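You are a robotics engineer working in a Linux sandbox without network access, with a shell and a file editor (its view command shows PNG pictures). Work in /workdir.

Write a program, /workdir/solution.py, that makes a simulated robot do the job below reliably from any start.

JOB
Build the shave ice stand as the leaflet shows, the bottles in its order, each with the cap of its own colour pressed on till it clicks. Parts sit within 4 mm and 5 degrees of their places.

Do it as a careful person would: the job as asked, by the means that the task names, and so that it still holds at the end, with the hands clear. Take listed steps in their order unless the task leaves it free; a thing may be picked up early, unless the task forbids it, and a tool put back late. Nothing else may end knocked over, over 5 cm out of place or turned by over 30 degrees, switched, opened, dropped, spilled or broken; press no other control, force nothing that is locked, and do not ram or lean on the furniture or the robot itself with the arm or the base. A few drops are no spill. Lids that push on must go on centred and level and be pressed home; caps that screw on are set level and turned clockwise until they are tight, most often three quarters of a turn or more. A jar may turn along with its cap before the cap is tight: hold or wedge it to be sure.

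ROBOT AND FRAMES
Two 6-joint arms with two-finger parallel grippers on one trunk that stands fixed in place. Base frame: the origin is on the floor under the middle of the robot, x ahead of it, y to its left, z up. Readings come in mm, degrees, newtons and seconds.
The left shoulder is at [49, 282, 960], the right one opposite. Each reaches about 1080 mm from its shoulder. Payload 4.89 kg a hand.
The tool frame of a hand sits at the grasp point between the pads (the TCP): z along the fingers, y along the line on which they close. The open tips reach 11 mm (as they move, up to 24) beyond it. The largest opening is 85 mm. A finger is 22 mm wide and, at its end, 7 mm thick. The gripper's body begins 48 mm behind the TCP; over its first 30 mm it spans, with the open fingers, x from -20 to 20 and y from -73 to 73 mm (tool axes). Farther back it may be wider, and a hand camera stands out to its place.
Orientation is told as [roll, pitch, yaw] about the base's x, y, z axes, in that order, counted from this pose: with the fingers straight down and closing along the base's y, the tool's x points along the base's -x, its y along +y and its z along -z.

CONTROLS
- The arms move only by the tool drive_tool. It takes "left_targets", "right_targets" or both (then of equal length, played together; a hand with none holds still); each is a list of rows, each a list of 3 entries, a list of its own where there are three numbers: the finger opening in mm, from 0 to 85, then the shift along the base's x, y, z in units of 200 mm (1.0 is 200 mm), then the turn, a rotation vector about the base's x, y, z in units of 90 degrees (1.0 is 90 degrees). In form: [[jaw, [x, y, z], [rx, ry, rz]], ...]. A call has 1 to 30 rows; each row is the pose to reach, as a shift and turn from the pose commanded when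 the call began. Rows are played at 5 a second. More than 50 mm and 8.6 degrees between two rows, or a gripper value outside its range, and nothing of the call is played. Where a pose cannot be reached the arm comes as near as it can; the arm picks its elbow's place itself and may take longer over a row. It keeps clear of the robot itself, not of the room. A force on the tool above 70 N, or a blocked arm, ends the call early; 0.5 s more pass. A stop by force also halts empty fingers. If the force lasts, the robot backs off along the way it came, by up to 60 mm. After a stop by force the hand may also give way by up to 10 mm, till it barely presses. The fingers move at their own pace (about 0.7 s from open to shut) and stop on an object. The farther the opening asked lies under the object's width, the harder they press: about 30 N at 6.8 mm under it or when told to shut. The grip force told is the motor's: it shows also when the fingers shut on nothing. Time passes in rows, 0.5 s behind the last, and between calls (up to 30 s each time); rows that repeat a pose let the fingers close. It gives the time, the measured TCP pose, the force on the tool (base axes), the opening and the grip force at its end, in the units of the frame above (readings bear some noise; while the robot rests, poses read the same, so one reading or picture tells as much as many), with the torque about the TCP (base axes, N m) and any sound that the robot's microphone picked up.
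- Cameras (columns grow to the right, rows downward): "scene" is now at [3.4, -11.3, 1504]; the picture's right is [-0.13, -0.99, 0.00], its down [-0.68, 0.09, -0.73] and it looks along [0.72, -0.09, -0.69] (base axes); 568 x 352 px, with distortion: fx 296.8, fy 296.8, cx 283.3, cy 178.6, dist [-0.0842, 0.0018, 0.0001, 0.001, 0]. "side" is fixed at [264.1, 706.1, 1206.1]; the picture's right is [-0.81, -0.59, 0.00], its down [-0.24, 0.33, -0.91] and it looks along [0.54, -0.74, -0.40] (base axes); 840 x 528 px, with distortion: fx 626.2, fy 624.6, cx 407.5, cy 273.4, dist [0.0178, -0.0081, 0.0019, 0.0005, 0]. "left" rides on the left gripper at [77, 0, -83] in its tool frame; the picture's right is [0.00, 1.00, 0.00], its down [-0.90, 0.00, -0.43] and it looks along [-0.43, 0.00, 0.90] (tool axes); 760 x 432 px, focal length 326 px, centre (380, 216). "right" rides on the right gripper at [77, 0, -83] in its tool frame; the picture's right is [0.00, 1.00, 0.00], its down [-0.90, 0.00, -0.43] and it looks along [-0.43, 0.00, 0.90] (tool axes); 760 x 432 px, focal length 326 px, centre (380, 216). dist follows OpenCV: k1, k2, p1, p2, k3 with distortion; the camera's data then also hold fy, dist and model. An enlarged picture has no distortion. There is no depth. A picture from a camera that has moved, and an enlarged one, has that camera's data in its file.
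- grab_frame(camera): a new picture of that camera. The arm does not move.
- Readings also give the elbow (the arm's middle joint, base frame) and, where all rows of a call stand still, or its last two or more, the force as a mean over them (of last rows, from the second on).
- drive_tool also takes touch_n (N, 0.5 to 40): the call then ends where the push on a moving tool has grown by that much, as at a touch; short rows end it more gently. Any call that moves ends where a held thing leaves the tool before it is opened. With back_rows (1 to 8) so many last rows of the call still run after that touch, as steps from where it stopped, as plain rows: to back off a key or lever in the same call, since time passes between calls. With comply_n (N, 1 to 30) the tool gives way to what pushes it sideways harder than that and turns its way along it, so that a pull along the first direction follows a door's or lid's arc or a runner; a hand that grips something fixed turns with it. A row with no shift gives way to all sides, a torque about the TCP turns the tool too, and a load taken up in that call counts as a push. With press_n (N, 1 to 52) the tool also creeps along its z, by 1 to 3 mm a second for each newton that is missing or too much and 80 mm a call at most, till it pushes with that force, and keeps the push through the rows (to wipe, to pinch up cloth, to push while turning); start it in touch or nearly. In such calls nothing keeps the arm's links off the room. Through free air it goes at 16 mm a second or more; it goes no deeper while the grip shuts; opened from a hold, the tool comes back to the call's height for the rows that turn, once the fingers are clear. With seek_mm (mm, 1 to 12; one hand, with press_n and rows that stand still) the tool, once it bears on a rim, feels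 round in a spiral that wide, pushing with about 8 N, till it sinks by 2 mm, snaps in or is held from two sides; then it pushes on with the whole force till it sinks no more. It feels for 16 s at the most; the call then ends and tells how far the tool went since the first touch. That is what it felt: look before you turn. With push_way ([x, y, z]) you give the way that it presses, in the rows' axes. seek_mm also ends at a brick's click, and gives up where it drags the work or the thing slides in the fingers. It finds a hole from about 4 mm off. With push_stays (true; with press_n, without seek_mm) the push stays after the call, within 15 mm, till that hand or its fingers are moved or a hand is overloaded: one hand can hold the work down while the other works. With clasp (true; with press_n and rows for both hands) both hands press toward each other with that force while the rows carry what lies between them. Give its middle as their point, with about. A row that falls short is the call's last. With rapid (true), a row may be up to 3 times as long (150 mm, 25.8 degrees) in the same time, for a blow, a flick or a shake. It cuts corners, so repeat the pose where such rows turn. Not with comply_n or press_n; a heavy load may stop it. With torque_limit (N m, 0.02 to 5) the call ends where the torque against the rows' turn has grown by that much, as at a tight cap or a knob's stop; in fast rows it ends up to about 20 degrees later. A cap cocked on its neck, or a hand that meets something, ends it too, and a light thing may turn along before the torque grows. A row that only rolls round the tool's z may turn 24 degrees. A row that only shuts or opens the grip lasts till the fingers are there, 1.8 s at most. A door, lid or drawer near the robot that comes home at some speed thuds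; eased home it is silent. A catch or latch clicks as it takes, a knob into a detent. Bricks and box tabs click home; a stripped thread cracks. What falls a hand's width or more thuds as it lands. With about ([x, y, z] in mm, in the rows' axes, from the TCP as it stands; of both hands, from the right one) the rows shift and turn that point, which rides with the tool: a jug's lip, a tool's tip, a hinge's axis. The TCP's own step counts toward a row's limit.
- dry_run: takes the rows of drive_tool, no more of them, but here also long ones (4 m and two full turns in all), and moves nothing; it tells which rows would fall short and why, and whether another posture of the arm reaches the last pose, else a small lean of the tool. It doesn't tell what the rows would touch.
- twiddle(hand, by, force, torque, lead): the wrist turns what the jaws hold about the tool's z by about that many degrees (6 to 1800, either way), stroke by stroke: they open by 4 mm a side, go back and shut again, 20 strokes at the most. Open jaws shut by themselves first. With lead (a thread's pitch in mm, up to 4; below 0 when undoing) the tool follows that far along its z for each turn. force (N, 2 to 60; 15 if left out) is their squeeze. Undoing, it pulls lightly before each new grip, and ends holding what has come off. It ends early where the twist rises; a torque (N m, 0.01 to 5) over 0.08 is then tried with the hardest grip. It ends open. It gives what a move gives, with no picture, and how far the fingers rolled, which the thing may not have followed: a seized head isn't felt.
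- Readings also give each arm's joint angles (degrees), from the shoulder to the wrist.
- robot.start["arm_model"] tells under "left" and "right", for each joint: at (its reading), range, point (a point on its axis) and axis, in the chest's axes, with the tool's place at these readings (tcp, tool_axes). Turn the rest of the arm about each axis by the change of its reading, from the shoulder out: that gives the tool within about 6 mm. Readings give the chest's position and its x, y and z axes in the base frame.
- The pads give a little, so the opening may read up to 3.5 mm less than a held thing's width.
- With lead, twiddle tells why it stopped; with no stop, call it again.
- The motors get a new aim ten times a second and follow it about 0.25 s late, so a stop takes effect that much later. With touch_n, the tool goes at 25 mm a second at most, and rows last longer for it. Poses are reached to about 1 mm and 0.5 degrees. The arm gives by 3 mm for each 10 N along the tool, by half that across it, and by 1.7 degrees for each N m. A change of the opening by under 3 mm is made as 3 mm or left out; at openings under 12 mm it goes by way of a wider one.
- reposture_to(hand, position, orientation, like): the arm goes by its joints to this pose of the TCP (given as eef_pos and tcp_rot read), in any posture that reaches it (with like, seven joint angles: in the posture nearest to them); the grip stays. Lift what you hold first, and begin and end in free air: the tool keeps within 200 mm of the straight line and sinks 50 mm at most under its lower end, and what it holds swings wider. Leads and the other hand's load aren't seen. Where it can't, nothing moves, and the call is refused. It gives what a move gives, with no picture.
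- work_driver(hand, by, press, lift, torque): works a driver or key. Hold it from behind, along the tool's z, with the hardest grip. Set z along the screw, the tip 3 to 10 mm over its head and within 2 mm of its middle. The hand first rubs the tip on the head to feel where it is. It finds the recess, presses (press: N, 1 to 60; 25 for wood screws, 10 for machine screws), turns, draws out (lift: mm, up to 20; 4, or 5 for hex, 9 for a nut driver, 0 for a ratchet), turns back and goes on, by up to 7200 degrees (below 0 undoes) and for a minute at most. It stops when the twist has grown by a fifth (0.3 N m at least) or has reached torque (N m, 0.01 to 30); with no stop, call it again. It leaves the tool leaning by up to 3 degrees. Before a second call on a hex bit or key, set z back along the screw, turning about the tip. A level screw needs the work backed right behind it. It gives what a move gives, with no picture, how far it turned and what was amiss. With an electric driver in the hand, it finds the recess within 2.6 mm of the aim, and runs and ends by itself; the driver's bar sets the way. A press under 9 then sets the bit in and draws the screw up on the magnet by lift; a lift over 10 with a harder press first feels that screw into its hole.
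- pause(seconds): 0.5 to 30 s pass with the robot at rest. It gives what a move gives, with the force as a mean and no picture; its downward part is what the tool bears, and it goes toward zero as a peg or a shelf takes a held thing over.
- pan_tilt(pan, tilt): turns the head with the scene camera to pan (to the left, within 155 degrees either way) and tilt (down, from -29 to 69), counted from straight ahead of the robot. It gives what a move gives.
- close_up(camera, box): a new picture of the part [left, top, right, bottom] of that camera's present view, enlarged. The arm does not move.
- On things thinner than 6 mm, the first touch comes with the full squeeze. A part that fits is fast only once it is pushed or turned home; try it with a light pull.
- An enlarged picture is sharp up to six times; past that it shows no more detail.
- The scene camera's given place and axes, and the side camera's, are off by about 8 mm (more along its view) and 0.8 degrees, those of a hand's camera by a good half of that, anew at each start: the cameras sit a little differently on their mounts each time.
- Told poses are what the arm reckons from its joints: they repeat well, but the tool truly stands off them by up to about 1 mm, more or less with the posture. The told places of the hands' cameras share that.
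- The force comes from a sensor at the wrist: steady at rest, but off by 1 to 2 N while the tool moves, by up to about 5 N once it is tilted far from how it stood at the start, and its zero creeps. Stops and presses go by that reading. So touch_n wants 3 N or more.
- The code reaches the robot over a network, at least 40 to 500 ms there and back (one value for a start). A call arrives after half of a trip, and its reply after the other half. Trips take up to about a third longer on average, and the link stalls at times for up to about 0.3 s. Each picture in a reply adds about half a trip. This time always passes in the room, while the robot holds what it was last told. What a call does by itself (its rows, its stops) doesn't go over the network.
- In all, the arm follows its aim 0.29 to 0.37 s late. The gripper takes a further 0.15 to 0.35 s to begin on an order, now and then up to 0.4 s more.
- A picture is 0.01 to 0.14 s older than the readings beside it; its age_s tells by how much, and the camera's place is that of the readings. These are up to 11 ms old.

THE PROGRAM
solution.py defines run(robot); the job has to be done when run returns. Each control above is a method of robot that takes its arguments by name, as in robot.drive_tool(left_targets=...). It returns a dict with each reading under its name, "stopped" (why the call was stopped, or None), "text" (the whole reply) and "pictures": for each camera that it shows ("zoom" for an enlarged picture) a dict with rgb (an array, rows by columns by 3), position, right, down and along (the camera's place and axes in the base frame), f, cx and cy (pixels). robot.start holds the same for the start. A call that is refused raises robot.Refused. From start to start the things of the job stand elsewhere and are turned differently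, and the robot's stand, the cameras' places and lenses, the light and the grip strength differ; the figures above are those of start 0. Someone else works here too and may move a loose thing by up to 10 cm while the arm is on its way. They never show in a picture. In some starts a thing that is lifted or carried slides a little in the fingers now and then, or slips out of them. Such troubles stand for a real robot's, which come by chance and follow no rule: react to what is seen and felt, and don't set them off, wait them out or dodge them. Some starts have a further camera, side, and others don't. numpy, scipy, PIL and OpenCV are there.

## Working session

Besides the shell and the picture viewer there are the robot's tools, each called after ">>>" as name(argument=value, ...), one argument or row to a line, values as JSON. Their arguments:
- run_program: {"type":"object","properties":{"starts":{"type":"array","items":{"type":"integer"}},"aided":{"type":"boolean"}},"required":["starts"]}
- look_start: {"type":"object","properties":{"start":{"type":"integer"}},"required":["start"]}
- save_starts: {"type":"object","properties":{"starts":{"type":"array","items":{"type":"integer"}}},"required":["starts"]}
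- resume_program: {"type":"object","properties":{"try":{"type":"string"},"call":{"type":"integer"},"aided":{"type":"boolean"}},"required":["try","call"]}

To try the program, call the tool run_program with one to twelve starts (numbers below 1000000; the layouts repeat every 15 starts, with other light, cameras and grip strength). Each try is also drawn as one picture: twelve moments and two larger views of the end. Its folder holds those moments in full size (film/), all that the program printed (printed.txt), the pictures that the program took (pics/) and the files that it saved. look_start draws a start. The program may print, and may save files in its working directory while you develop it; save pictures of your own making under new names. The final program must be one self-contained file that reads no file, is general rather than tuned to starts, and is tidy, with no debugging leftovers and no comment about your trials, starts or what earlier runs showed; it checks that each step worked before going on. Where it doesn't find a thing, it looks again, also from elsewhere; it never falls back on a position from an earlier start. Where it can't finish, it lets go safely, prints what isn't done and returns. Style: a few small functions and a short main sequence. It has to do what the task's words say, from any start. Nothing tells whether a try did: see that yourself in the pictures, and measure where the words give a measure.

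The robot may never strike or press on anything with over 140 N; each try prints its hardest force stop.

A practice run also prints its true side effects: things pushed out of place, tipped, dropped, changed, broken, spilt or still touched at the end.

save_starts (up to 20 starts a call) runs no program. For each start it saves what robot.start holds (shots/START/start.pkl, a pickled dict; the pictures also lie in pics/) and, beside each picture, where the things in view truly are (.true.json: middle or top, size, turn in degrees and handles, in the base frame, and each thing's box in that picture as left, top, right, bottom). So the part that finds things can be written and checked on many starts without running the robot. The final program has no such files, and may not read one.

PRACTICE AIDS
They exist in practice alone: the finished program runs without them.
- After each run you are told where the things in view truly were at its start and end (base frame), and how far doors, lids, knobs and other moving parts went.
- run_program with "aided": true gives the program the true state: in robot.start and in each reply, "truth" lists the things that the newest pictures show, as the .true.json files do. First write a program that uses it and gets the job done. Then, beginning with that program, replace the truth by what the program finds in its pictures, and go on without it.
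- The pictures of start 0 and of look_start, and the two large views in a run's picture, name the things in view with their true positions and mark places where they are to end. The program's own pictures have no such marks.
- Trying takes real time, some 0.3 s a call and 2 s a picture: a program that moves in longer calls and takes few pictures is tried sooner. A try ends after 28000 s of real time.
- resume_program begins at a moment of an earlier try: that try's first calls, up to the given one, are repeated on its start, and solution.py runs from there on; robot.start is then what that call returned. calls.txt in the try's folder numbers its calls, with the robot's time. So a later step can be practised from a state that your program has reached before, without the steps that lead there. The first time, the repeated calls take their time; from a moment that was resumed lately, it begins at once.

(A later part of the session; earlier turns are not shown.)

```bash
cd /workdir && cat src/d_vision.py
```

```text
# ---------------------------------------------------------------- pictures

COLOURS = {  # hue, half the range of hues, least and most saturation
    "red": (0, 11, 0.4, 1.1), "orange": (26, 11, 0.58, 1.1), "yellow": (49, 10, 0.54, 1.1), "green": (108, 28, 0.28, 1.1),
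    "blue": (219, 14, 0.33, 1.1), "teal": (187, 15, 0.22, 1.1), "pink": (337, 14, 0.2, 0.7), "brown": (18, 10, 0.2, 0.7),
    "tan": (37, 9, 0.22, 0.62), "white": (0, 360, -1, 0.26), "printed": (0, 360, 0.28, 1.1)}
CONTRASTS = np.float32([[0.33, 0.6, 0.3], [0.33, -0.6, 0.3], [0.33, 0, -0.6]])
WORK_AREA = np.array([[520, -800], [1220, 620]])
SURE = 0.55


def doubt(shifts, turns, pose=np.eye(4)):
    """The stiffness with which a pose is held that may be off by so much along and about the given axes."""
    axes = block_diag(pose[:3, :3], pose[:3, :3])
    return axes @ np.diag(np.r_[shifts, turns] ** -2.0) @ axes.T


ON_A_SURFACE = doubt((20, 20, 0.02), (0.01, 0.01, 20))
ANYHOW = doubt((10, 10, 10), (12, 12, 12))
ON_A_MOUNT = doubt((5, 5, 7), (0.6, 0.6, 0.6))


def ramp(value, width):
    return np.clip(value / width + 0.5, 0, 1)


def in_work_area(points):
    return ((points[..., :2] > WORK_AREA[0]) & (points[..., :2] < WORK_AREA[1])).all(-1)


@dataclass(eq=False)
class Camera:
    """What is learnt about a hand's camera: how it truly sits on its mount, and its white balance."""
    pose: np.ndarray = field(default_factory=lambda: np.eye(4))
    gains: np.ndarray = None
    pivot = property(lambda self: self.pose)
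    carriers = property(lambda self: [self])


class Picture:
    def __init__(self, data, camera, tool, jaw):
        self.told = frame(data["right"], data["down"], data["along"], data["position"])
        self.camera, self.fingers = camera, Part(finger_shape(round(jaw)), pose=tool)
        self.rgb, self.f = np.uint8(data["rgb"]), data["f"]
        self.centre, self.size = np.array([data["cx"], data["cy"]]) - 0.5, np.array(self.rgb.shape[1::-1])
        if camera.gains is None:
            camera.gains = self.balance()
        self.blurred, self.tints = {}, {}
        self.number = data.get("number")  #DEV

    @property
    def pose(self):
        return self.told @ self.camera.pose

    @property
    def eye(self):
        return self.pose[:3, 3]

    def balance(self):
        """Colour gains that make the table neutral."""
        pixels = np.argwhere(np.ones(self.size // 8)) * 8
        colours = np.float32(self.rgb[pixels[:, 1], pixels[:, 0]])[in_work_area(self.spot(pixels, TABLE))]
        grey = np.median(unit(colours[colours.max(1) > 50]), axis=0)
        return grey.mean() / grey

    def project(self, points):
        local = moved(inv(self.pose), points)
        return local[..., :2] / np.maximum(local[..., 2:], 1) * self.f + self.centre

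    def spot(self, pixels, height):
        """The points at this height that the pixels show."""
        rays = level((pixels - self.centre) / self.f, 1) @ self.pose[:3, :3].T
        return self.eye + rays * (height - self.eye[2]) / np.minimum(rays[:, 2:], -1e-6)

    def grain(self, point):
        """Millimetres to a pixel at this point."""
        return np.maximum((point - self.eye) @ self.pose[:3, 2], 1) / self.f

    def across(self, points, ways):
        """Unit normals, in the picture, of edges through the points."""
        return unit(self.project(points + ways) - self.project(points))[..., ::-1] * [1, -1]

    def shows(self, points, scenery):
        pixels = self.project(points)
        seen = ((pixels > 2) & (pixels < self.size - 3)).all(1)
        for part in [self.fingers] + scenery:
            if seen.any():
                seen[seen] = ~part.hides(points[seen], self.eye)
        return seen

    def sample(self, image, points):
        """The values of a map at the points; 0 outside the picture."""
        pixels = np.int32(self.project(points).clip(-1, self.size) + 1.5)
        return np.pad(image, 1)[pixels[:, 1], pixels[:, 0]]

    def tint(self, colour):
        """How well each pixel fits a colour, from 0 to 1."""
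        if colour not in self.tints:
            hue, hues, least, most = COLOURS[colour]
            h, s, v = cv2.split(cv2.cvtColor(cv2.GaussianBlur(self.rgb * self.camera.gains, (0, 0), 0.8), cv2.COLOR_RGB2HSV))
            fits = ramp(hues - abs((h - hue + 180) % 360 - 180), 6) * ramp(s - least, 0.12) * ramp(most - s, 0.12)
            if colour == "white":
                around = cv2.resize(cv2.medianBlur(np.uint8(v[::8, ::8].clip(0, 255)), 17), self.size)
                fits *= ramp(v / (around + 1.0) - 1.22, 0.16)
            self.tints[colour] = np.uint8(255 * fits * ramp(v - 22, 12))
        return self.tints[colour] / np.float32(255)

    def contrast(self, blur):
        """Brightness and two colour differences, in 64ths of a grey level."""
        if blur not in self.blurred:
            self.blurred[blur] = np.int16(cv2.GaussianBlur(self.rgb @ (64 * CONTRASTS), (0, 0), 0.7 * blur))
        return self.blurred[blur]

    def crossings(self, pixels, normals, step):
        """Where edges cross the normals through the pixels: offsets in pixels, and strengths."""
        offsets, beside = np.arange(-12, 13) * step, np.arange(-2, 3) * step
        grid = (pixels[:, None, None] + normals[:, None, None] * offsets[:, None, None]
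                + (normals[:, ::-1] * [1, -1])[:, None, None] * beside[:, None])
        profile = cv2.remap(self.contrast(step), np.float32(grid).reshape(len(pixels), -1, 2), None, cv2.INTER_LINEAR,
                            borderMode=cv2.BORDER_REPLICATE).reshape(len(pixels), 25, 5, 3).mean(2) / 64
        slope = norm(profile[:, 2:] - profile[:, :-2], axis=2)
        before, here, after = slope[:, :-2], slope[:, 1:-1], slope[:, 2:]
        peak = (here > before) & (here >= after)
        where = offsets[2:-2] + peak * step * (before - after) / np.where(peak, 2 * (before - 2 * here + after), 1)
        return where, peak * here ** 2 / (here ** 2 + 36) * np.sqrt(here / 30)

    def outline(self, part, scenery):
        """Points on the edges of a part that this picture should show, with their normals."""
        spacing = max(3 * self.grain(part.middle), part.kind.radius / 60)
        points, ways = part.kind.edges(moved(inv(part.pose), self.eye), min(spacing, part.kind.radius / 4))
        points, ways = moved(part.pose, points), ways @ part.pose[:3, :3].T
        seen = self.shows(points, [part] + [other for other in scenery if other is not part])
        return points[seen], self.across(points[seen], ways[seen])


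# ---------------------------------------------------------------- fitting models to pictures

def edge_terms(picture, points, normals, reach):
    """For model edge points: the way in which a move shows, and the picture's edges near them (mm)."""
    pixels, grain = picture.project(points), picture.grain(points)
    step = int(np.clip(np.ceil(reach / np.median(grain) / 10), 1, 4))
    where, strength = picture.crossings(pixels, normals, step)
    ways = np.c_[normals, -np.sum(normals * (pixels - picture.centre), 1) / picture.f] @ picture.pose[:3, :3].T
    return ways, where * grain[:, None], strength, np.maximum(reach / 2.5, 0.8 * grain)


def levers(points, ways, pivot):
    """How far the points go along their ways for each mm and degree of a twist about the pivot."""
    return np.c_[ways @ pivot[:3, :3], np.radians(np.cross(points - pivot[:3, 3], ways)) @ pivot[:3, :3]]


def fit(doubts, pictures, scenery, reaches):
    """Moves parts, and cameras on their mounts, till the models' edges lie on those in the pictures.

    The doubts tell by how much each may be off; the reaches how far to look for an edge, round after round.
    """
    slots = {thing: slice(6 * k, 6 * k + 6) for k, thing in enumerate(doubts)}
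    stiffness, total = block_diag(*doubts.values()), np.zeros(6 * len(doubts))
    for reach in reaches:
        terms = []
        for part, picture in itertools.product([thing for thing in doubts if isinstance(thing, Part)], pictures):
            points, normals = picture.outline(part, scenery)
            if len(points) > 5:
                ways, *found = edge_terms(picture, points, normals, reach)
                slopes = np.zeros((len(points), len(total)))
                for carrier in set(part.carriers) & set(slots):
                    slopes[:, slots[carrier]] = levers(points, ways, carrier.pivot)
                if picture.camera in slots:
                    slopes[:, slots[picture.camera]] = -levers(points, ways, picture.pose)
                terms.append([slopes, *found])
        if not terms:
            return
        slopes, offsets, strengths, widths = (np.concatenate(column) for column in zip(*terms))
        change = np.zeros(len(total))
        for narrowing in np.linspace(1, 0.6, 12):
            pull = strengths * np.exp(-0.5 * ((offsets - (slopes @ change)[:, None]) / (narrowing * widths[:, None])) ** 2)
            weights = 0.2 / (pull.sum(1) + 0.15) / (narrowing * widths) ** 2
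            change = np.linalg.solve((slopes.T * weights * pull.sum(1)) @ slopes + stiffness,
                                     slopes.T @ (weights * np.sum(pull * offsets, 1)) - stiffness @ total)
        total += change
        moves = {thing: thing.pivot @ twist(change[slot]) @ inv(thing.pivot) for thing, slot in slots.items()}
        for thing in slots:
            for carrier in thing.carriers:
                thing.pose = moves.get(carrier, np.eye(4)) @ thing.pose


def tints_at(points, colour, pictures, scenery):
    """How well the points have the colour, wherever a picture shows them."""
    return np.concatenate([picture.sample(picture.tint(colour), points[picture.shows(points, scenery)]) for picture in pictures])


def skin_tints(part, pictures, scenery):
    skin = moved(part.pose, part.kind.coloured(part.pose)[:120])
    return tints_at(skin, part.colour, pictures, [part] + [other for other in scenery if other is not part])


def colour_share(part, pictures, scenery):
    tints = skin_tints(part, pictures, scenery)
    return (tints.sum() + 5) / (len(tints) + 10)


def edge_share(parts, pictures, scenery):
    """The share of the parts' edges that the pictures bear out."""
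    marks = []
    for part, picture in itertools.product(parts, pictures):
        points, normals = picture.outline(part, scenery)
        if len(points) > 5:
            _, offsets, strengths, widths = edge_terms(picture, points, normals, 1.5)
            marks += list(np.max(np.minimum(3 * strengths, 1) * (abs(offsets) < 1.5 * widths[:, None]), axis=1))
    return np.sum(marks) / (len(marks) + 5)


def belief(part, pictures, scenery):
    """From 0 to 1: how well the pictures bear out that the part is where it is thought to be."""
    return edge_share([part], pictures, scenery) * min(colour_share(part, pictures, scenery) / 0.55, 1)


# ---------------------------------------------------------------- searching pictures for a part

def evenly(points, count):
    return points[np.linspace(0, len(points) - 1, count).astype(int)]


@lru_cache(maxsize=40)
def stencils(kind, rest, elevation):
    """A kind turned all round on one of its rests, as an eye over the x axis sees it: poses, edges, skin."""
    pose = np.reshape(rest, (4, 4))
    repeats = kind.spins if abs(pose[2, 2]) > 0.99 else 1
    middle = moved(pose, kind.skin.mean(0))
    poses = turn(Z, np.arange(0, 360 / repeats, 360 if repeats > 2 else 5)) @ shift(-middle) @ pose
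    eye, found = moved(turn(Y, -elevation), 420 * X), []
    for pose in poses:
        local = moved(inv(pose), eye)
        (points, ways), skin = kind.edges(local, kind.paint.radius / 12), kind.coloured(pose)
        seen = (norm(points - kind.paint.middle, axis=1) < 1.2 * kind.paint.radius) & ~kind.hides(points, local)
        skin = skin[~kind.hides(skin, local)]
        if len(skin) > 15 and seen.any():
            found.append((pose, moved(pose, evenly(points[seen], 90)), evenly(ways[seen], 90) @ pose[:3, :3].T,
                          moved(pose, evenly(skin, 40))))
    return [np.array(column) for column in zip(*found)]


def evidence(picture, tint, pixel, scale, half):
    """A scaled cut-out about a pixel: eight maps of edges by direction, and one of the colour."""
    warp = np.c_[scale * np.eye(2), pixel - scale * half]
    cut = lambda image, border: cv2.warpAffine(image, warp, (2 * half + 1,) * 2, flags=cv2.WARP_INVERSE_MAP | cv2.INTER_LINEAR,
                                               borderMode=border)
    down, right = np.gradient(cut(picture.contrast(int(np.clip(scale + 0.5, 1, 4))), cv2.BORDER_REPLICATE) / 64, axis=(0, 1))
    power = np.array([np.sum((right * np.cos(a) + down * np.sin(a)) ** 2, -1) for a in np.arange(8) * np.pi / 8])
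    edges = (power / (power.max(0) + 1e-6)) ** 4 * power / (power + 70)
    return np.float32([*edges, cut(tint, cv2.BORDER_CONSTANT)])


def best_match(kind, rest, picture, tint, seed):
    """The score and pose of the stencil that fits best about a seed point."""
    ray, scale, half, play = picture.eye - seed, max(kind.paint.radius / picture.grain(seed) / 28, 0.7), 70, 16
    poses, points, ways, skin = stencils(kind, tuple(rest.flat), round(90 - angle_between(ray, Z), -1))
    place, pixel = shift(seed) @ turn(Z, np.degrees(np.arctan2(ray[1], ray[0]))), picture.project(seed)
    normals = picture.across(moved(place, points), ways @ place[:3, :3].T)
    layers = np.c_[np.int32(np.round(np.arctan2(normals[..., 1], normals[..., 0]) * 8 / np.pi)) % 8, np.full(skin.shape[:2], 8)]
    cells = (picture.project(moved(place, np.concatenate([points, skin], 1))) - pixel) / scale + half - play
    cells = np.int32(np.clip(cells + 0.5, 0, 2 * (half - play)))
    windows = sliding_window_view(evidence(picture, tint, pixel, scale, half), (2 * play + 1,) * 2, (1, 2))
    samples = windows[layers, cells[..., 1], cells[..., 0]]
    scores = samples[:, :90].mean(1) * np.sqrt(samples[:, 90:].mean(1))
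    k, row, column = np.unravel_index(scores.argmax(), scores.shape)
    spot = picture.spot(pixel + scale * (np.array([[column, row]]) - play), seed[2])[0]
    return scores.max(), shift(spot - seed) @ place @ poses[k]


def uncovered(picture, things):
    """1 for the pixels that none of the things can cover, else 0."""
    mask = np.ones(picture.size[::-1], np.float32)
    for thing in things:
        for hull in (hull for solid in thing.kind.solids for hull in solid.hulls):
            pixels = picture.project(moved(thing.pose, hull)).clip(-5000, 5000)
            cv2.fillConvexPoly(mask, cv2.convexHull(np.int32(pixels + 0.5)), 0)
    return cv2.erode(mask, np.ones((3, 3)))


def unexplained(part, picture, scenery):
    """The map of a part's colour, without what known things account for."""
    dull = part.colour in ("white", "brown")
    confusing = [other for other in scenery
                 if other.colour == part.colour or LEAFLET in (part.kind, other.kind) or dull and other.kind is not BASE]
    return picture.tint(part.colour) * uncovered(picture, confusing)


def blobs(tint):
    mask = cv2.morphologyEx(np.uint8(tint > 0.5), cv2.MORPH_OPEN, np.ones((3, 3)))
    _, _, stats, middles = cv2.connectedComponentsWithStats(cv2.morphologyEx(mask, cv2.MORPH_CLOSE, np.ones((5, 5))))
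    return middles[1:], stats[1:, cv2.CC_STAT_AREA]


def ranked(part, matches, pictures, scenery):
    """The poses of the best stencil matches, in the order in which all the pictures favour them."""
    matches = sorted(matches, key=lambda match: -match[0])[:25]
    return [pose for _, pose in sorted(matches, key=lambda match: -match[0] * colour_share(part.at(match[1]), pictures, scenery))]


def guesses_on_table(part, pictures, scenery, rests):
    matches = []
    for picture in pictures:
        tint = unexplained(part, picture, scenery)
        middles, areas = blobs(tint)
        for rest in rests:
            seeds = picture.spot(middles, TABLE + moved(rest, part.kind.skin.mean(0))[2])
            sizes = np.sqrt(areas) * picture.grain(seeds) / part.kind.paint.radius
            likely = np.flatnonzero(in_work_area(seeds) & (sizes > 0.15) & (sizes < 3))
            matches += [best_match(part.kind, rest, picture, tint, seeds[k]) for k in likely[np.argsort(-sizes[likely])][:10]]
    return ranked(part, matches, pictures, scenery)


def printed_points(leaflet, pictures, tints):
    """The points of the leaflet at which most pictures show a colour."""
    sheet = moved(leaflet.pose, np.mgrid[-210:210:2, -1:0, 0:300:2].reshape(3, -1).T)
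    shades = np.ma.array([picture.sample(tint, sheet) for picture, tint in zip(pictures, tints)],
                         mask=[~picture.shows(sheet, []) for picture in pictures])
    return sheet[np.ma.median(shades, axis=0).filled(0) > 0.2]


def sights(part, pictures, scenery):
    """For each picture a map: above 0 where the part's colour shows, below 0 where the part plainly is not."""
    leaflets, others = ([other for other in scenery if (other.kind is LEAFLET) == choice] for choice in (True, False))
    tints = [unexplained(part, picture, others) for picture in pictures]
    inked = [printed_points(leaflet, pictures, tints) for leaflet in leaflets]
    maps = []
    for picture, tint in zip(pictures, tints):
        bare = uncovered(picture, [picture.fingers] + [other for other in others if other.kind is not BASE])
        bare *= 1 - cv2.dilate(tint, np.ones((7, 7)))
        spots = picture.spot(np.indices(picture.size).reshape(2, -1).T, TABLE)
        tint *= np.maximum(in_work_area(spots).reshape(picture.size).T, 1 - uncovered(picture, leaflets))
        for pixel in (pixel for points in inked for pixel in picture.project(points[picture.shows(points, [])])):
            cv2.circle(tint, np.int32(pixel + 0.5), 3, 0, -1)
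        maps.append(cv2.GaussianBlur(tint - 0.4 * bare, (0, 0), 1.2))
    return maps


def crossing_sights(pictures, tints, low, high, cell):
    """A grid of points, and how many sights of the colour meet at each."""
    grid = np.moveaxis(np.mgrid[tuple(slice(a, b, cell) for a, b in zip(low, high))], 0, -1)
    total, most = np.zeros((2, *grid.shape[:3]), np.float32)
    for picture, tint in zip(pictures, tints):
        votes = np.array([picture.sample(tint, layer) for layer in grid.reshape(len(grid), -1, 3)]).reshape(total.shape)
        total, most = total + votes, np.maximum(most, votes)
    return grid, total - most


def swarm(kind, grid, votes, scenery):
    """Random poses that climb to where the part's colour is seen and nothing else is. Best first."""
    random, cell, skin = np.random.default_rng(0), grid[1, 0, 0, 0] - grid[0, 0, 0, 0], kind.skin[:70]
    solid = np.float32([np.clip(-gaps(layer[..., None, :], 0, scenery, 1.0) - 1, 0, 6) for layer in grid])
    weights = np.float64(votes.clip(0) * (solid == 0)).ravel() ** 3 + 1e-12
    poses = shift(random.choice(grid.reshape(-1, 3), 4000, p=weights / weights.sum()))
    poses = poses @ turn(Rotation.random(4000, random).as_rotvec(degrees=True)) @ shift(-random.choice(skin, 4000))
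    read = lambda volume, points: map_coordinates(volume, np.moveaxis((points - grid[0, 0, 0]) / cell, -1, 0), order=1, mode="nearest").mean(-1)
    for reach in (2, 1.3, 0.8, 0.5):
        blurred = gaussian_filter(maximum_filter(votes.clip(-1, 1.5), 3 if reach > 1 else 1), reach * 0.5)
        merit = lambda poses: read(blurred, moved(poses, skin)) - read(solid, moved(poses, kind.cloud[:70])) / 3
        scores = merit(poses)
        for _ in range(int(16 / reach)):
            pivots = shift(random.choice(skin, len(poses)))
            steps = random.normal(size=(len(poses), 6)) * random.random((len(poses), 1)) * reach
            tries = poses @ pivots @ shift(steps[:, :3] * cell) @ turn(steps[:, 3:] * 10) @ inv(pivots)
            gains = merit(tries) - scores
            poses[gains > 0], scores = tries[gains > 0], scores + np.maximum(gains, 0)
        poses = poses[np.argsort(-scores)[:len(poses) // 2]]
    return list(poses)


def guesses_anywhere(part, pictures, scenery):
    """Poses at any height and slant, about the two places where most sights of the part's colour meet."""
    tints, radius, found = sights(part, pictures, scenery), part.kind.radius, []
    grid, votes = crossing_sights(pictures, tints, [*WORK_AREA[0], TABLE + 4], [*WORK_AREA[1], TABLE + 170], 7)
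    votes = gaussian_filter(votes.clip(0) ** 2, 1)
    for _ in range(2):
        peak = grid[np.unravel_index(votes.argmax(), votes.shape)]
        if votes.max() > 0.05:
            box = [(peak + way * 2 * radius).clip([0, -1000, TABLE - 10], [1500, 1000, TABLE + 220]) for way in (-1, 1)]
            found.append(swarm(part.kind, *crossing_sights(pictures, tints, *box, np.clip(radius / 20, 2, 6)), scenery))
        votes[norm(grid - peak, axis=-1) < 2 * radius] = 0
    return found


def alike(kind, a, b, within):
    """Whether two poses put a body in nearly the same space."""
    return abs(kind.distance(moved(inv(a) @ b, kind.cloud[:60]))).max() < within


def clash(a, b):
    """Whether two things would take up the same room."""
    return b.distance(moved(a.pose, a.kind.cloud)).min() < -4.5 or a.kind is b.kind and norm(a.middle - b.middle) < 10


def mirror_images(kind, pose):
    """Poses that are easily mistaken for this one: the base or a block turned end for end."""
    pivots = [shift(moved(pose, kind.middle + y * Y)) for y in {BASE: [0], BLOCK: [0, 35]}.get(kind, [])]
    return [pivot @ turn(Z, 180) @ inv(pivot) @ pose for pivot in pivots]


def best_fit(part, guesses, pictures, scenery, freedom, tries=5):
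    """The belief in the best pose that comes of the guesses, and that pose."""
    best, tried = (0.0, None), []
    for guess in guesses:
        if len(tried) >= (0.4 * tries if best[0] > SURE else tries):
            break
        if any(alike(part.kind, guess, other, part.kind.radius / 10) for other in tried):
            continue
        tried.append(guess)
        for probe in map(part.at, [guess] + mirror_images(part.kind, guess)):
            fit({probe: freedom}, pictures, scenery, np.geomspace(3 + part.kind.radius / 16, 1.5, 4))
            probe.pose = shift(Z * max(TABLE - moved(probe.pose, part.kind.corners)[:, 2].min(), 0)) @ probe.pose
            if not any(clash(probe, other) for other in scenery):
                best = max(best, (belief(probe, pictures, scenery), probe.pose), key=lambda match: match[0])
    return best


def find(part, pictures, scenery, thorough=False):
    """Searches for a part as it usually rests and, if thorough, also fallen over or off the table top."""
    on_table = lambda rests: best_fit(part, guesses_on_table(part, pictures, scenery, rests), pictures, scenery, ON_A_SURFACE)
    found = [on_table(part.kind.rests)]
    if thorough and found[0][0] < 0.75 and part.kind.falls:
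        found.append(on_table(part.kind.falls))
    if thorough and max(sure for sure, _ in found) < 0.7 and part.kind not in (BASE, LEAFLET):
        for guesses in guesses_anywhere(part, pictures, scenery):
            sure, pose = best_fit(part, guesses, pictures, scenery, ANYHOW, tries=20)
            found.append((sure - 0.05, pose))
    return max(found, key=lambda match: match[0])
```

```bash
cd /workdir && cat lib.py t20.py t7.py brief.sh see.py ed.py; ls runs | tail -30
```

```text
import glob,pickle,time,sys
for f in sorted(glob.glob('/workdir/src/[a-x]_*.py')): exec(compile(open(f).read(),f,'exec'))
from showlog import sheet
from truth import truth
np.set_printoptions(precision=2,suppress=True,linewidth=200)
def load(s):
    L=pickle.load(open(glob.glob(f'/workdir/runs/00[56]_start{s+15}/log.pkl')[0],'rb'))
    cams={h:Camera() for h in SIDE}
    return [Picture(l['pic'],cams[l['hand']],l['tool'],l['width']) for l in L],cams
def draw(pics,parts,out,cols=3,scale=.8,crop=None):
    ims=[]
    for p in pics:
        im=np.uint8(p.rgb);z=1
        if crop:
            c=p.project(crop[0]);w=crop[1]/p.grain(crop[0]);z=190/w
            im=cv2.warpAffine(im,np.c_[np.eye(2)*z,190-c*z],(380,380),flags=cv2.INTER_CUBIC)
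        for part in parts:
            for q in p.project(p.outline(part,parts)[0]):
                if crop:q=(q-c)*z+190
                cv2.circle(im,tuple(np.int32(q*16)),12,(255,0,255) if part.colour not in('pink','red') else (0,255,0),-1,cv2.LINE_AA,4)
        ims.append(im)
    sheet(ims,[str(k) for k in range(len(ims))],out,cols,scale)
def yaw(T): return np.degrees(np.arctan2(T[1,0],T[0,0]))
def six(T): return np.r_[difference(np.eye(4),T)]
def calibrated(s):
    pics,cams=load(s);P,C=pickle.load(open(f'/workdir/v/cal{s}.pkl','rb'))
    for c,T in zip(cams.values(),C):c.pose=T
    return pics,cams,[Part(k,c,T) for (k,c),T in zip(((BASE,'teal'),(BOTTLE_RAIL,'tan'),(CUP_RAIL,'brown')),P)]
KINDS={k.name:k for k in (BASE,BLOCK,BOTTLE_RAIL,CUP_RAIL,BOTTLE,CAP,CUP,SIGN,LEAFLET)}
def world(s): return [Part(KINDS[n],c,T) for n,c,T in pickle.load(open(f'/workdir/v/world{s}.pkl','rb'))]
def note(*a): VERBOSE[0] and print(*a)
VERBOSE=[1]
def show(*a): pass
class Dummy: start=None
def job_of(s):
    job=Job(Dummy());W=world(s)
    for t in job.things:
        w=[p for p in W if p.kind is t.kind and p.colour==t.colour][0];W.remove(w);t.pose=w.pose
    assign_seats(job,range(5));job.ground=cv2.convexHull(np.float32([t.middle[:2] for t in job.things]))
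    return job
import json,os
from PIL import Image
def shot(run,n):
    """picture n of a run with the world as the program saw it"""
    d=f'/workdir/runs/{run}';L=pickle.load(open(f'{d}/look{n:03d}.pkl','rb'));parts=[];cam=Camera(L['mount'],L['gains'])
    if os.path.exists(f'{d}/world{n:03d}.pkl'):
        W,cam.pose,cam.gains=pickle.load(open(f'{d}/world{n:03d}.pkl','rb'));parts=[Part(KINDS[k],c,T) for k,c,T,_ in W]
    looks=sorted(int(x[-7:-4]) for x in glob.glob(f'{d}/look*.pkl'));fs=sorted((x for x in glob.glob(f'{d}/pics/*.png') if '/000_' not in x),key=lambda x:int(os.path.basename(x).split('_')[0]))
    f=fs[len(fs)-len(looks)+looks.index(n)]
    pic=Picture({**L['pic'],'rgb':np.array(Image.open(f).convert('RGB'))},cam,L['tool'],L['width']);pic.held=L['held']
    return pic,parts
OFFSET=[0]
def state(run,n):
    job=Job(Dummy());S=pickle.load(open(f'/workdir/runs/{run}/state{n:03d}.pkl','rb'))
    for t,(t.pose,host,t.seat,t.done) in zip(job.things,S['things']): t.host=None if host is None else job.things[host]
    job.ground=S['ground'];return job
from lib import *
import os
tilt=lambda T:int(round(angle_between(T[:3,2],-Z)))
for a in sys.argv[1:]:
    run,n=a.split(':');ns=sorted(int(x[-7:-4]) for x in glob.glob(f'runs/{run}/state*.pkl'));n=ns[int(n)] if int(n)<0 else int(n)
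    job=state(run,n);t=time.time()
    waiting=next((parts for step in job.steps if (parts:=[p for p in step if not p.done])),[])
    print(run,n,[(str(p),None if p.pose is None else (p.middle.round(),p.pose[:3,2].round(1))) for p in waiting])
    p,m=choose(job,waiting)
    print('  ->',m and (str(p),m.hand,m.grip.width,round(m.grip.cost,1),tilt(m.pick),tilt(m.place),m.is_seat),round(time.time()-t))
from lib import *
tilt=lambda T:int(round(angle_between(T[:3,2],-Z)))
def dry(job,tag):
    t=time.time();out=[]
    for n in range(45):
        waiting=next((parts for step in job.steps if (parts:=[p for p in step if not p.done])),[])
        if not waiting:break
        p,m=choose(job,waiting)
        if m is None:
            out.append(f'STUCK {[(str(p),p.middle[:2].round()) for p in waiting]}')
            for p in waiting:p.pose,p.done=p.host.pose@p.seat,True
            continue
        out.append(f"{'' if p in waiting else 'ASIDE '}{p.kind.name[:3]} {m.hand[0].upper()}{m.grip.width:.0f}:{tilt(m.pick)}>{tilt(m.place)}"+(f'c{m.grip.cost:.1f}' if m.grip.cost>1.4 else '')+('' if m.is_seat else '~'))
        p.pose,p.done=m.goal,m.is_seat
    print(tag,round(time.time()-t),len(out),'|'.join(out),flush=True)
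if __name__=='__main__':
    for s in map(int,sys.argv[1:]): dry(job_of(s),s)
#!/bin/bash
# brief.sh run [pattern from]
awk "/${2:-.}/{f=1} f" runs/$1/notes.txt | grep -v -E '^   [0-9]|^  check|^votes|^cameras' | sed 's/^   pic /#/' | awk '/^==/{printf "\n"} /^  search/&&!g{next} /^==/{g=1} {printf "%s | ", $0}' | sed -E 's/ +/ /g; s/-?0\.( |\])/0\1/g; s/array//g; s/\[ /[/g; s/ \]/]/g' | cut -c1-${3:-600}; echo
from lib import *
# see.py cols scale run:n ...
ims=[];lab=[]
for a in sys.argv[3:]:
    if ':' in a: run,a=a.split(':')
    raw=a.endswith('r');pic,parts=shot(run,int(a.rstrip('r')));im=np.uint8(pic.rgb).copy()
    for part in [] if raw else parts:
        for q in pic.project(pic.outline(part,parts)[0]):cv2.circle(im,tuple(np.int32(q*16)),12,(255,0,255) if part.colour not in('pink','red') else (0,255,0),-1,cv2.LINE_AA,4)
    ims.append(im);lab.append(f'{run[4:]} {a}')
sheet(ims,lab,'v/a.png',int(sys.argv[1]),float(sys.argv[2]))
def edit(p,*pairs):
    p='/workdir/src/'+p;s=open(p).read()
    for a,b in pairs:
        assert s.count(a)==1,(p,a,s.count(a))
        s=s.replace(a,b)
    open(p,'w').write(s)
015_start48
016_start13
016_start14
016_start60
016_start61
016_start62
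016_start64
016_start65
016_start67
016_start69
016_start72
017_start62
018_start60
019_start75
019_start76
019_start77
019_start78
019_start79
019_start81
019_start83
019_start85
020_start85
021_start101
021_start102
021_start104
021_start90
021_start92
021_start93
021_start95
021_start97
```

```bash
cd /workdir && export OMP_NUM_THREADS=1 OPENBLAS_NUM_THREADS=1; ./brief.sh 021_start93 . 330 | head -40; echo; python t20.py 021_start102:-1 021_start95:-1 021_start104:-1
```

```text
#4 | #6 | #8 | #10 | #12 | #16 | #18 | #20 | #22 | #24 | 
== white end block right 18 0.0 stop 0.0 0.0 | confirm 0.92 [0.3 0 0 0 0 0] | #27 | CHAOS drop white end block [792. -362. 790] | !! chaos | search white end block 0.81 (([815., -402., 749.]), ([0.4, -0.9, 0])) False | #37 | #39 | #41 | #43 | #45 | #49 | #51 | #53 | #55 | #57 | 
== white end block right 18 0.0 seat 30.0 30.0 | confirm 0.97 [-0.1 0 0 0 0 0] | #60 | !! it slipped out of the fingers | search white end block 0.9 (([808., -254., 769.]), ([0., -0., 1.])) False | #70 | #72 | #74 | #76 | #78 | #82 | #84 | #86 | #88 | #90 | 
== white end block right 18 0.7 seat 30.0 30.0 | confirm 0.97 [-0.3 0.1 0 0 0 0.2] | #93 | !! it slipped out of the fingers | search white end block 0.86 (([905., -6., 770]), ([0.1, 1. , 0])) False | #103 | #105 | #107 | #109 | #111 | #115 | #117 | #119 | #121 | #123 | 
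== white end block right 44.7 3.4 stop 0.0 0.0 | confirm 0.93 [0.3 -0.1 0 0 0 -0.1] | #126 | in hand 0 0.94 [-0.8 -0.1 0.9 0.4 -0.2 0.1] | #131 | #131 | short by [0 -0.2 -0.7] | confirm 0.94 [-0.3 -0.2 0 0 0 0] | #136 | 
== white end block right 66 2.0 stop 0.0 0.0 | confirm 0.91 [0.1 0.4 0 0 0 -0.1] | #138 | in hand 0 0.96 [-0.5 -0.5 0.7 0.4 0.7 0.1] | #143 | #143 | short by [-0.3 -0.4 -0.8] | confirm 0.91 [-0.4 -0.6 0 0 0 0.2] | #148 | 
== white end block right 66 2.0 stop 0.0 0.0 | confirm 0.9 [-0.2 -0.2 0 0 0 -0.1] | #150 | in hand 0 0.96 [-0.9 -0.5 0.7 0.4 0.2 0] | #155 | #155 | short by [-0.7 -0.4 -0.7] | confirm 0.92 [-1. -0.5 0 0 0 0.3] | #160 | 
== white end block right 66 2.0 stop 0.0 0.0 | confirm 0.92 [-0.4 -0.1 0 0 0 0.1] | #162 | in hand 0 0.93 [-1. -0.6 1.3 0 0.7 0] | #167 | #167 | short by [0.2 -0.6 -0.4] | confirm 0.91 [-0.9 -1.1 0 0 0 -0.1] | #172 | 
== white end block right 66 2.0 stop 0.0 0.0 | confirm 0.9 [0.3 0.3 0 0 0 0] | #174 | in hand 0 0.96 [-0.7 -0.5 0.8 0.1 0.1 -0.1] | #179 | #179 | short by [0.4 -0.7 -1.] | confirm 0.9 [-0.7 -0.7 0 0 0 0.5] | #184 | 
== white end block right 66 2.0 stop 0.0 0.0 | confirm 0.9 [0.3 -0.3 0 0 0 0] | #186 | in hand 0 0.96 [-1. -0.6 0.7 0.3 0.8 0] | #191 | #191 | short by [-0.4 -0.5 -0.2] | confirm 0.9 [-1.7 -0.8 0 0 0 -0.1] | #196 | 
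== white end block right 66 2.0 stop 0.0 0.0 | confirm 0.9 [0.3 -0.1 0 0 0 -0.1] | #198 | in hand 0 0.96 [-1. -0.5 0.6 0.3 0 0] | #203 | #203 | short by [1.3 0 -0.7] | confirm 0.91 [0.2 -0.2 0 0 0 0.2] | #208 | 
== white end block right 66 2.0 stop 0.0 0.0 | confirm 0.9 [-0.1 0.1 0 0 0 0] | #210 | in hand 0 0.95 [-1.1 -0.5 0.9 0.1 0.3 0] | #215 | #215 | short by [0.5 0.2 -0.5] | confirm 0.92 [-0.2 -0.3 0 0 0 0.4] | #220 | 
== white end block right 66 2.0 stop 0.0 0.0 | confirm 0.9 [-0.1 0.2 0 0 0 0] | #222 | in hand 0 0.95 [-0.8 -0.4 0.4 0 0.7 0.2] | #227 | #227 | short by [0 -0.3 -0.1] | confirm 0.89 [-0.2 -1. 0 0 0 0.1] | #232 | 
== white end block right 66 2.0 stop 0.0 0.0 | confirm 0.9 [-0.3 0.3 0 0 0 0] | #234 | in hand 0 0.94 [-0.7 -0.5 1.1 -0.2 0.6 0.1] | #239 | #239 | short by [0.3 -0.3 -0.7] | confirm 0.91 [-0.2 -0.2 0 0 0 0.1] | #244 | 
== white end block right 66 2.0 stop 0.0 0.0 | confirm 0.9 [-0.3 -0.1 0 0 0 0] | #246 | in hand 0 0.94 [-0.9 -0.6 0.7 0.1 0.6 0.1] | #251 | #251 | short by [0.1 -0.3 -0.2] | confirm 0.9 [-0.3 -0.8 0 0 0 0.3] | #256 | 
== white end block right 66 2.0 stop 0.0 0.0 | confirm 0.9 [-0.2 0.4 0 0 0 0] | #258 | in hand 0 0.95 [-0.7 -0.3 0.4 0.3 -0.2 0] | #263 | #263 | short by [0.7 0.2 -0.8] | confirm 0.9 [0 -0.5 0 0 0 -0.2] | #268 | 
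== white end block right 66 2.0 stop 0.0 0.0 | confirm 0.89 [0 0 0 0 0 0] | #270 | in hand 0 0.95 [-1. -0.4 0.9 -0.1 0.1 -0.1] | #275 | #275 | short by [0.3 0.1 -0.6] | confirm 0.9 [-0.5 -0.2 0 0 0 -0.1] | #280 | 
== white end block right 66 2.0 stop 0.0 0.0 | confirm 0.89 [-0.1 -0.4 0 0 0 0] | #282 | in hand 0 0.94 [-1. -0.7 0.5 0.5 0.2 0.3] | #287 | #287 | short by [0.6 -0.4 -0.7] | confirm 0.9 [0.1 -0.4 0 0 0 0.1] | #292 | 
== white end block right 66 2.0 stop 0.0 0.0 | confirm 0.9 [-0.4 -0.2 0 0 0 0] | #294 | in hand 0 0.95 [-1. -0.5 0.7 0.4 0.4 -0.1] | #299 | #299 | short by [-0.5 -0.5 -0.5] | confirm 0.92 [-1.1 -0.6 0 0 0 -0.1] | #304 | 
== white end block right 66 2.0 stop 0.0 0.0 | confirm 0.9 [-0.1 -0.3 0 0 0 0] | #306 | in hand 0 0.94 [-0.3 -0.7 0.7 0.1 0.1 0.3] | #311 | #311 | short by [0.6 0 -0.6] | confirm 0.89 [0.3 -0.1 0 0 0 0.1] | #316 | 
== white end block right 66 2.0 stop 0.0 0.0 | confirm 0.9 [-0.1 -0.1 0 0 0 0] | #318 | in hand 0 0.94 [-0.9 0 0.8 0.2 0 -0.3] | #323 | #323 | short by [0.5 -0.1 -0.9] | confirm 0.91 [0 -0.7 0 0 0 0.1] | #328 | 
== white end block right 66 2.0 stop 0.0 0.0 | confirm 0.89 [-0.1 -0.2 0 0 0 0] | #330 | !! it slipped out of the fingers | search white end block 0.84 (([765., -375., 749.]), ([-0.8, -0.5, 0])) False | #339 | #341 | #343 | #345 | #347 | #351 | #353 | #355 | #357 | #359 | 
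== white end block right 66 2.0 stop 0.0 0.0 | confirm 0.96 [-0.4 0.5 0 0 0 0] | #362 | in hand 0 0.94 [-0.6 -0.4 1.4 0 -0.4 0] | #367 | #367 | short by [1. -0.3 -0.9] | confirm 0.95 [0 -0.4 0 0 0 0.1] | #372 | 
== white end block right 66 2.0 stop 0.0 0.0 | confirm 0.95 [0.1 -0.1 0 0 0 0] | #374 | in hand 0 0.94 [-0.6 -0.8 0.7 -0.4 -0.4 0] | #379 | #379 | short by [0.4 -0.3 -0.8] | confirm 0.95 [-0.2 0.3 0 0 0 0.1] | #384 | 
== white end block right 66 2.0 stop 0.0 0.0 | confirm 0.95 [0.2 -0.3 0 0 0 0] | #386 | in hand 0 0.95 [0.3 -0.5 1.2 -0.3 -0.4 -0.2] | #391 | #391 | short by [0.2 -0.8 -1.2] | confirm 0.94 [0 -0.6 0 0 0 -0.2] | #396 | 
== white end block right 66 2.0 stop 0.0 0.0 | confirm 0.93 [0.2 0.1 0 0 0 0] | #398 | in hand 0 0.93 [-0.7 -0.1 0.8 -0.5 -0.8 0.3] | #403 | #403 | short by [0.1 0.3 -0.8] | confirm 0.94 [-0.5 0.2 0 0 0 -0.1] | #408 | 
== white end block right 66 2.0 stop 0.0 0.0 | confirm 0.94 [0.4 0.1 0 0 0 0] | #410 | CHAOS drop white end block [752. -357. 839.] | !! chaos | search white end block 0.86 (([789., -367., 749.]), ([0.8, 0.6, 0])) False | #420 | #422 | #424 | #426 | #428 | #432 | #434 | #436 | #438 | #440 | 
== white end block right 44.7 3.0 stop 0.0 0.0 | confirm 0.94 [0.2 0.2 0 0 0 -0.1] | #443 | in hand 0 0.96 [0.1 -0.8 0.8 0.3 -0.1 0] | #448 | #448 | short by [-0.4 0.4 -0.9] | confirm 0.95 [-0.5 0.1 0 0 0 -0.5] | #453 | 
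== white end block right 44.7 3.4 stop 0.0 0.0 | confirm 0.97 [-0.2 0.2 0 0 0 0] | #455 | in hand 0 0.96 [-0.5 -0.8 0.7 0.2 0 -0.2] | #460 | #460 | short by [-0.1 0.1 -0.7] | confirm 0.95 [-0.3 -0.1 0 0 0 -0.4] | #465 | 
== white end block right 44.7 3.4 stop 0.0 0.0 | confirm 0.95 [-0.2 -0.2 0 0 0 0] | #467 | in hand 0 0.96 [-0.3 -0.6 0.5 0.2 -0.1 0] | #472 | #472 | short by [-0.2 -0.2 -0.8] | confirm 0.93 [-0.4 -0.5 0 0 0 0.1] | #477 | 
== white end block right 44.7 3.4 stop 0.0 0.0 | confirm 0.96 [0.3 -0.2 0 0 0 0] | #479 | in hand 0 0.96 [-0.5 -0.7 0.7 0.1 0.3 0.1] | #484 | #484 | short by [0.8 0 -0.5] | confirm 0.94 [0.9 -0.4 0 0 0 0] | #489 | 
== white end block right 44.7 3.4 stop 0.0 0.0 | confirm 0.95 [-0.1 0 0 0 0 -0.1] | #491 | in hand 0 0.96 [-0.8 -0.9 0.2 -0.1 0.1 -0.3] | #496 | #496 | short by [-0.4 -0.4 -0.6] | confirm 0.96 [-0.7 -0.6 0 0 0 -0.2] | #501 | 
== white end block right 44.7 3.4 stop 0.0 0.0 | confirm 0.95 [0.1 0.1 0 0 0 0] | #503 | in hand 0 0.97 [-0.4 -1.1 0.7 0.4 -0.1 -0.1] | #508 | #508 | short by [-0.3 0.4 -1.] | confirm 0.92 [-0.8 0.2 0 0 0 -0.2] | #513 | 
== white end block right 44.7 3.4 stop 0.0 0.0 | confirm 0.94 [-0.1 -0.1 0 0 0 0] | #515 | in hand 0 0.96 [0.5 -0.9 0.8 0.3 -0.1 0] | #520 | #520 | short by [-0.2 0.8 -0.8] | confirm 0.93 [-0.6 0.2 0 0 0 -0.3] | #525 | 
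== white end block right 44.7 3.4 stop 0.0 0.0 | confirm 0.94 [0 0.3 0 0 0 0] | #527 | in hand 0 0.97 [-0.1 -0.7 0.6 0.3 -0.1 0] | #532 | #532 | short by [0.6 0.5 -0.8] | confirm 0.93 [0.2 0.3 0 0 0 -0.3] | #537 | 
== white end block right 44.7 3.4 stop 0.0 0.0 | confirm 0.95 [0.2 0 0 0 0 0] | #539 | in hand 0 0.94 [-0.4 -0.5 0.8 0.4 0 -0.2] | #544 | #544 | short by [0.2 -0.1 -0.7] | confirm 0.95 [-0.1 -0.6 0 0 0 -0.4] | #549 | 
== white end block right 44.7 3.4 stop 0.0 0.0 | confirm 0.94 [0 0 0 0 0 0] | #551 | in hand 0 0.96 [-0.4 -0.7 1.1 0.2 -0.1 -0.1] | #556 | #556 | short by [0 0.3 -1.3] | confirm 0.94 [0 -0.2 0 0 0 -0.2] | #561 | 
== white end block right 44.7 3.4 stop 0.0 0.0 | confirm 0.95 [0 0.1 0 0 0 0] | #563 | in hand 0 0.97 [-1. -0.8 0.4 0.2 0 0.1] | #568 | #568 | short by [-0.2 0.1 -0.7] | confirm 0.96 [-0.1 -0.2 0 0 0 -0.2] | #573 | 
== white end block right 44.7 3.4 stop 0.0 0.0 | confirm 0.96 [-0.2 0.2 0 0 0 0] | #575 | in hand 0 0.96 [-0.5 -0.9 0.8 0.3 0 -0.1] | #580 | #580 | short by [0.5 -0.4 -0.8] | confirm 0.94 [0.1 -1. 0 0 0 -0.1] | #585 | 
== white end block right 44.7 3.4 stop 0.0 0.0 | confirm 0.94 [-0.2 0.1 0 0 0 0] | #587 | in hand 0 0.95 [-0.4 -0.6 1. 0.3 0.1 -0.2] | #592 | #592 | short by [-0.2 0 -0.7] | confirm 0.94 [-0.1 -0.2 0 0 0 0] | #597 | 

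021_start102 161 [('brown three-hole rail', (array([ 730., -163.,  752.]), array([-0., -0.,  1.])))]
  -> None 0
021_start95 500 [('brown sign', (array([ 961., -243.,  797.]), array([-0.2,  0.9,  0.3])))]
  -> None 32
021_start104 860 [('brown sign', None)]
  -> None 0
```

```bash
cd /workdir && ./brief.sh 021_start102 . 500 | tail -8; echo ------; ./brief.sh 021_start95 . 600 | tail -5; echo -----; ./brief.sh 021_start104 . 700 | tail -5
```

```text
#4 | #6 | #8 | #10 | #12 | #16 | #18 | #20 | #22 | #24 | 
== white end block right 18 0.0 seat 20.0 20.0 | confirm 0.97 [-0.4 0.2 0 0 0 0.1] | #26 | in hand 0 0.94 [-0.2 -0.9 0.2 -0.3 -0.1 0.2] | #31 | host 0.9 [0 -0.9 0 0 0 0] | #31 | short by [-0.2 0.1 0.7] | after 0.98 [0 0.1 0.4] [0.2 0.2 0.3] | #37 | 
== white end block right 66 1.5 seat 0.0 0.0 | confirm 0.96 [0.7 -0.3 0 0 0 -0.2] | #39 | in hand 1 0.91 [-0.3 -0.9 5. -0.2 0.6 0.1] | #45 | host 0.95 [-0.4 1. 0 0 0 -0.1] | #45 | short by [-0.1 0 4.3] | felt [-2.6 -5.4 -0.7] | in hand 0 0.93 [2.4 -0.6 -0.9 0.9 3.5 0.1] | #49 | host 0.96 [-1.9 -4.1 0 0 0 0] | #49 | after 0.97 [-0.2 0.1 -0.7] [0.2 0.1 0.2] | #52 | 
== brown three-hole rail right 54 0.2 seat 0.0 0.0 | confirm 0.77 [1. -0.5 0 0 0 -0.1] | #54 | !! it slipped out of the fingers | search brown three-hole rail 0.87 (([730., -164., 752.]), ([0., 0., -1.])) False | search red cap 0.39 (([955., -382., 901.]), ([0.3, 0.9, -0.3])) False | search blue cap 0.22 (([853., 411., 862.]), ([-0., 0., 1.])) False | #64 | #66 | #68 | #70 | #72 | #76 | #78 | #80 | #82 | #84 | search red cap 0.3 (([939., 317., 860]), ([-0.1, 0 , 1.])) False | search blue cap 0.2

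------
== pink cup right 57.5 0.0 seat 10.0 10.0 | confirm 0.76 [-0.4 0.5 0 0 0 0] | #362 | in hand 15 0.76 [-0.6 0 0.5 -0.2 0.1 0] | #367 | host 0.68 [0.1 0 0 0 0 -0.1] | #367 | short by [0.2 0.3 0.2] | after 0.67 [0.3 0.1 1.3] [1.3 -1.5 0] | #373 | 
== pink cup right 57.5 0.0 seat 50.0 50.0 | confirm 0.79 [-0.8 0 0 0 0 0] | #375 | CHAOS drop pink cup [939. -420 947.] | !! chaos | search pink cup 0.73 (([695., -389., 761.]), ([1. , 0.1, 0.2])) False | #385 | #387 | #389 | #391 | #393 | #397 | #399 | #401 | #403 | #405 | 
== pink cup right 57.5 0.0 seat 37.0 40.0 | confirm 0.75 [-0.5 -0.3 0 -0.2 0 0.8] | #409 | in hand 15 0.75 [-0.2 -0.4 0.7 0 0.3 0] | #415 | host 0.88 [-0.2 0.6 0 0 0 0] | #415 | short by [0.2 0.1 -0.2] | after 0.8 [-0.3 0.5 4.6] [-0.1 -0.2 0] | #421 | #424 | #426 | #428 | #430 | #432 | #436 | #438 | #440 | #442 | #444 | 
== brown sign right 11.8 0.5 seat 50.0 50.0 | confirm 0.78 [0.5 0.2 0 0 0 0.2] | #447 | CHAOS drop brown sign [957. -377. 797.] | !! chaos | search brown sign 0.69 (([961., -243., 797.]), ([-0.2, 0.9, 0.3])) False | #457 | #459 | #461 | #463 | #465 | #469 | #471 | #473 | #475 | #477 | #480 | #482 | #484 | #486 | #488 | #492 | #494 | #496 | #498 | #500 | 

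-----
== brown sign right 11.8 1.5 stop 23.0 70.0 | confirm 0.98 [-0.1 -0.3 0 0 0 0] | #671 | in hand 0 0.88 [0.2 0.1 0.6 -0.3 0 0.2] | #676 | #676 | short by [0.1 0.4 0.8] | confirm 0.88 [-0.4 0.4 0 0 0 0.1] | #681 | 
== brown sign right 11.8 0.5 seat 50.0 50.0 | confirm 0.84 [0.1 -0.5 0 0 0 0.1] | #683 | in hand 15 0.77 [5.7 -0.1 35.4 -0.1 12.7 0.1] | #689 | host 0.67 [-0.3 0.1 0 0 0 -0.1] | #691 | short by [0.4 0.3 20.5] | felt [-1. -2.1 19.9] | host 0.69 [-0.3 -0.4 0 0 0 0] | #695 | in hand 15 0.67 [-0.5 0 -0.5 0.2 -0.7 -0.3] | #697 | host 0.65 [0.2 -0.4 0 0 0 0] | #699 | short by [0.6 -0.3 19.6] | felt [3.4 3.2 17.8] | host 0.77 [-0.1 0.5 0 0 0 0] | #703 | in hand 15 0.62 [-29.6 0.3 -15.8 0.1 -11.9 0] | #705 | host 0.72 [0.5 0.3 0 0 0 0] | #707 | short by [-0.8 0 -3.] | after 0.44 [-0.9 1.2 -4.6] [4.7 1.4 0.3] | #713 | search brown sign 0.84 (([1020., -48., 815.]), ([0.9, -0.3, 0.4])) False | #716 | #
== brown sign right 11.8 1.5 stop 38.0 7.0 | confirm 0.93 [-0.4 0.8 0 0 0 0] | #740 | in hand 0 0.97 [0 -0.3 -2.3 -0.1 -1.5 0.1] | #745 | #745 | short by [-0.3 -0.1 -0.2] | confirm 0.93 [-0.8 -0.5 0 0 0 0] | #750 | 
== brown sign left 11.8 1.5 stop 23.0 70.0 | confirm 0.99 [0.9 -0.9 0 0 0 0] | #753 | CHAOS drop brown sign [621. 32. 780] | !! chaos | search brown sign 0.53 (([1063., -173., 1082.]), ([0.1, 0 , 1.])) False | #763 | #765 | #767 | #769 | #771 | #775 | #777 | #779 | #781 | #783 | search brown sign 0.16 (([1119., 612., 749.]), ([-0.9, 0.4, -0.1])) False | #763 | #765 | #767 | #769 | #771 | #775 | #777 | #779 | #781 | #783 | #786 | #788 | #790 | #793 | #796 | #800 | #802 | #804 | #807 | #810 | search brown sign 0.49 (([410., -481., 837.]), ([-0.8, 0.4, -0.4])) False | #813 | #815 | #817 | #819 | #821 | #825 | #827 | #829 | #831 | #833 | search brown sign 0.16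 (([1125., 622., 749.]), ([-0.9, 0.4
```

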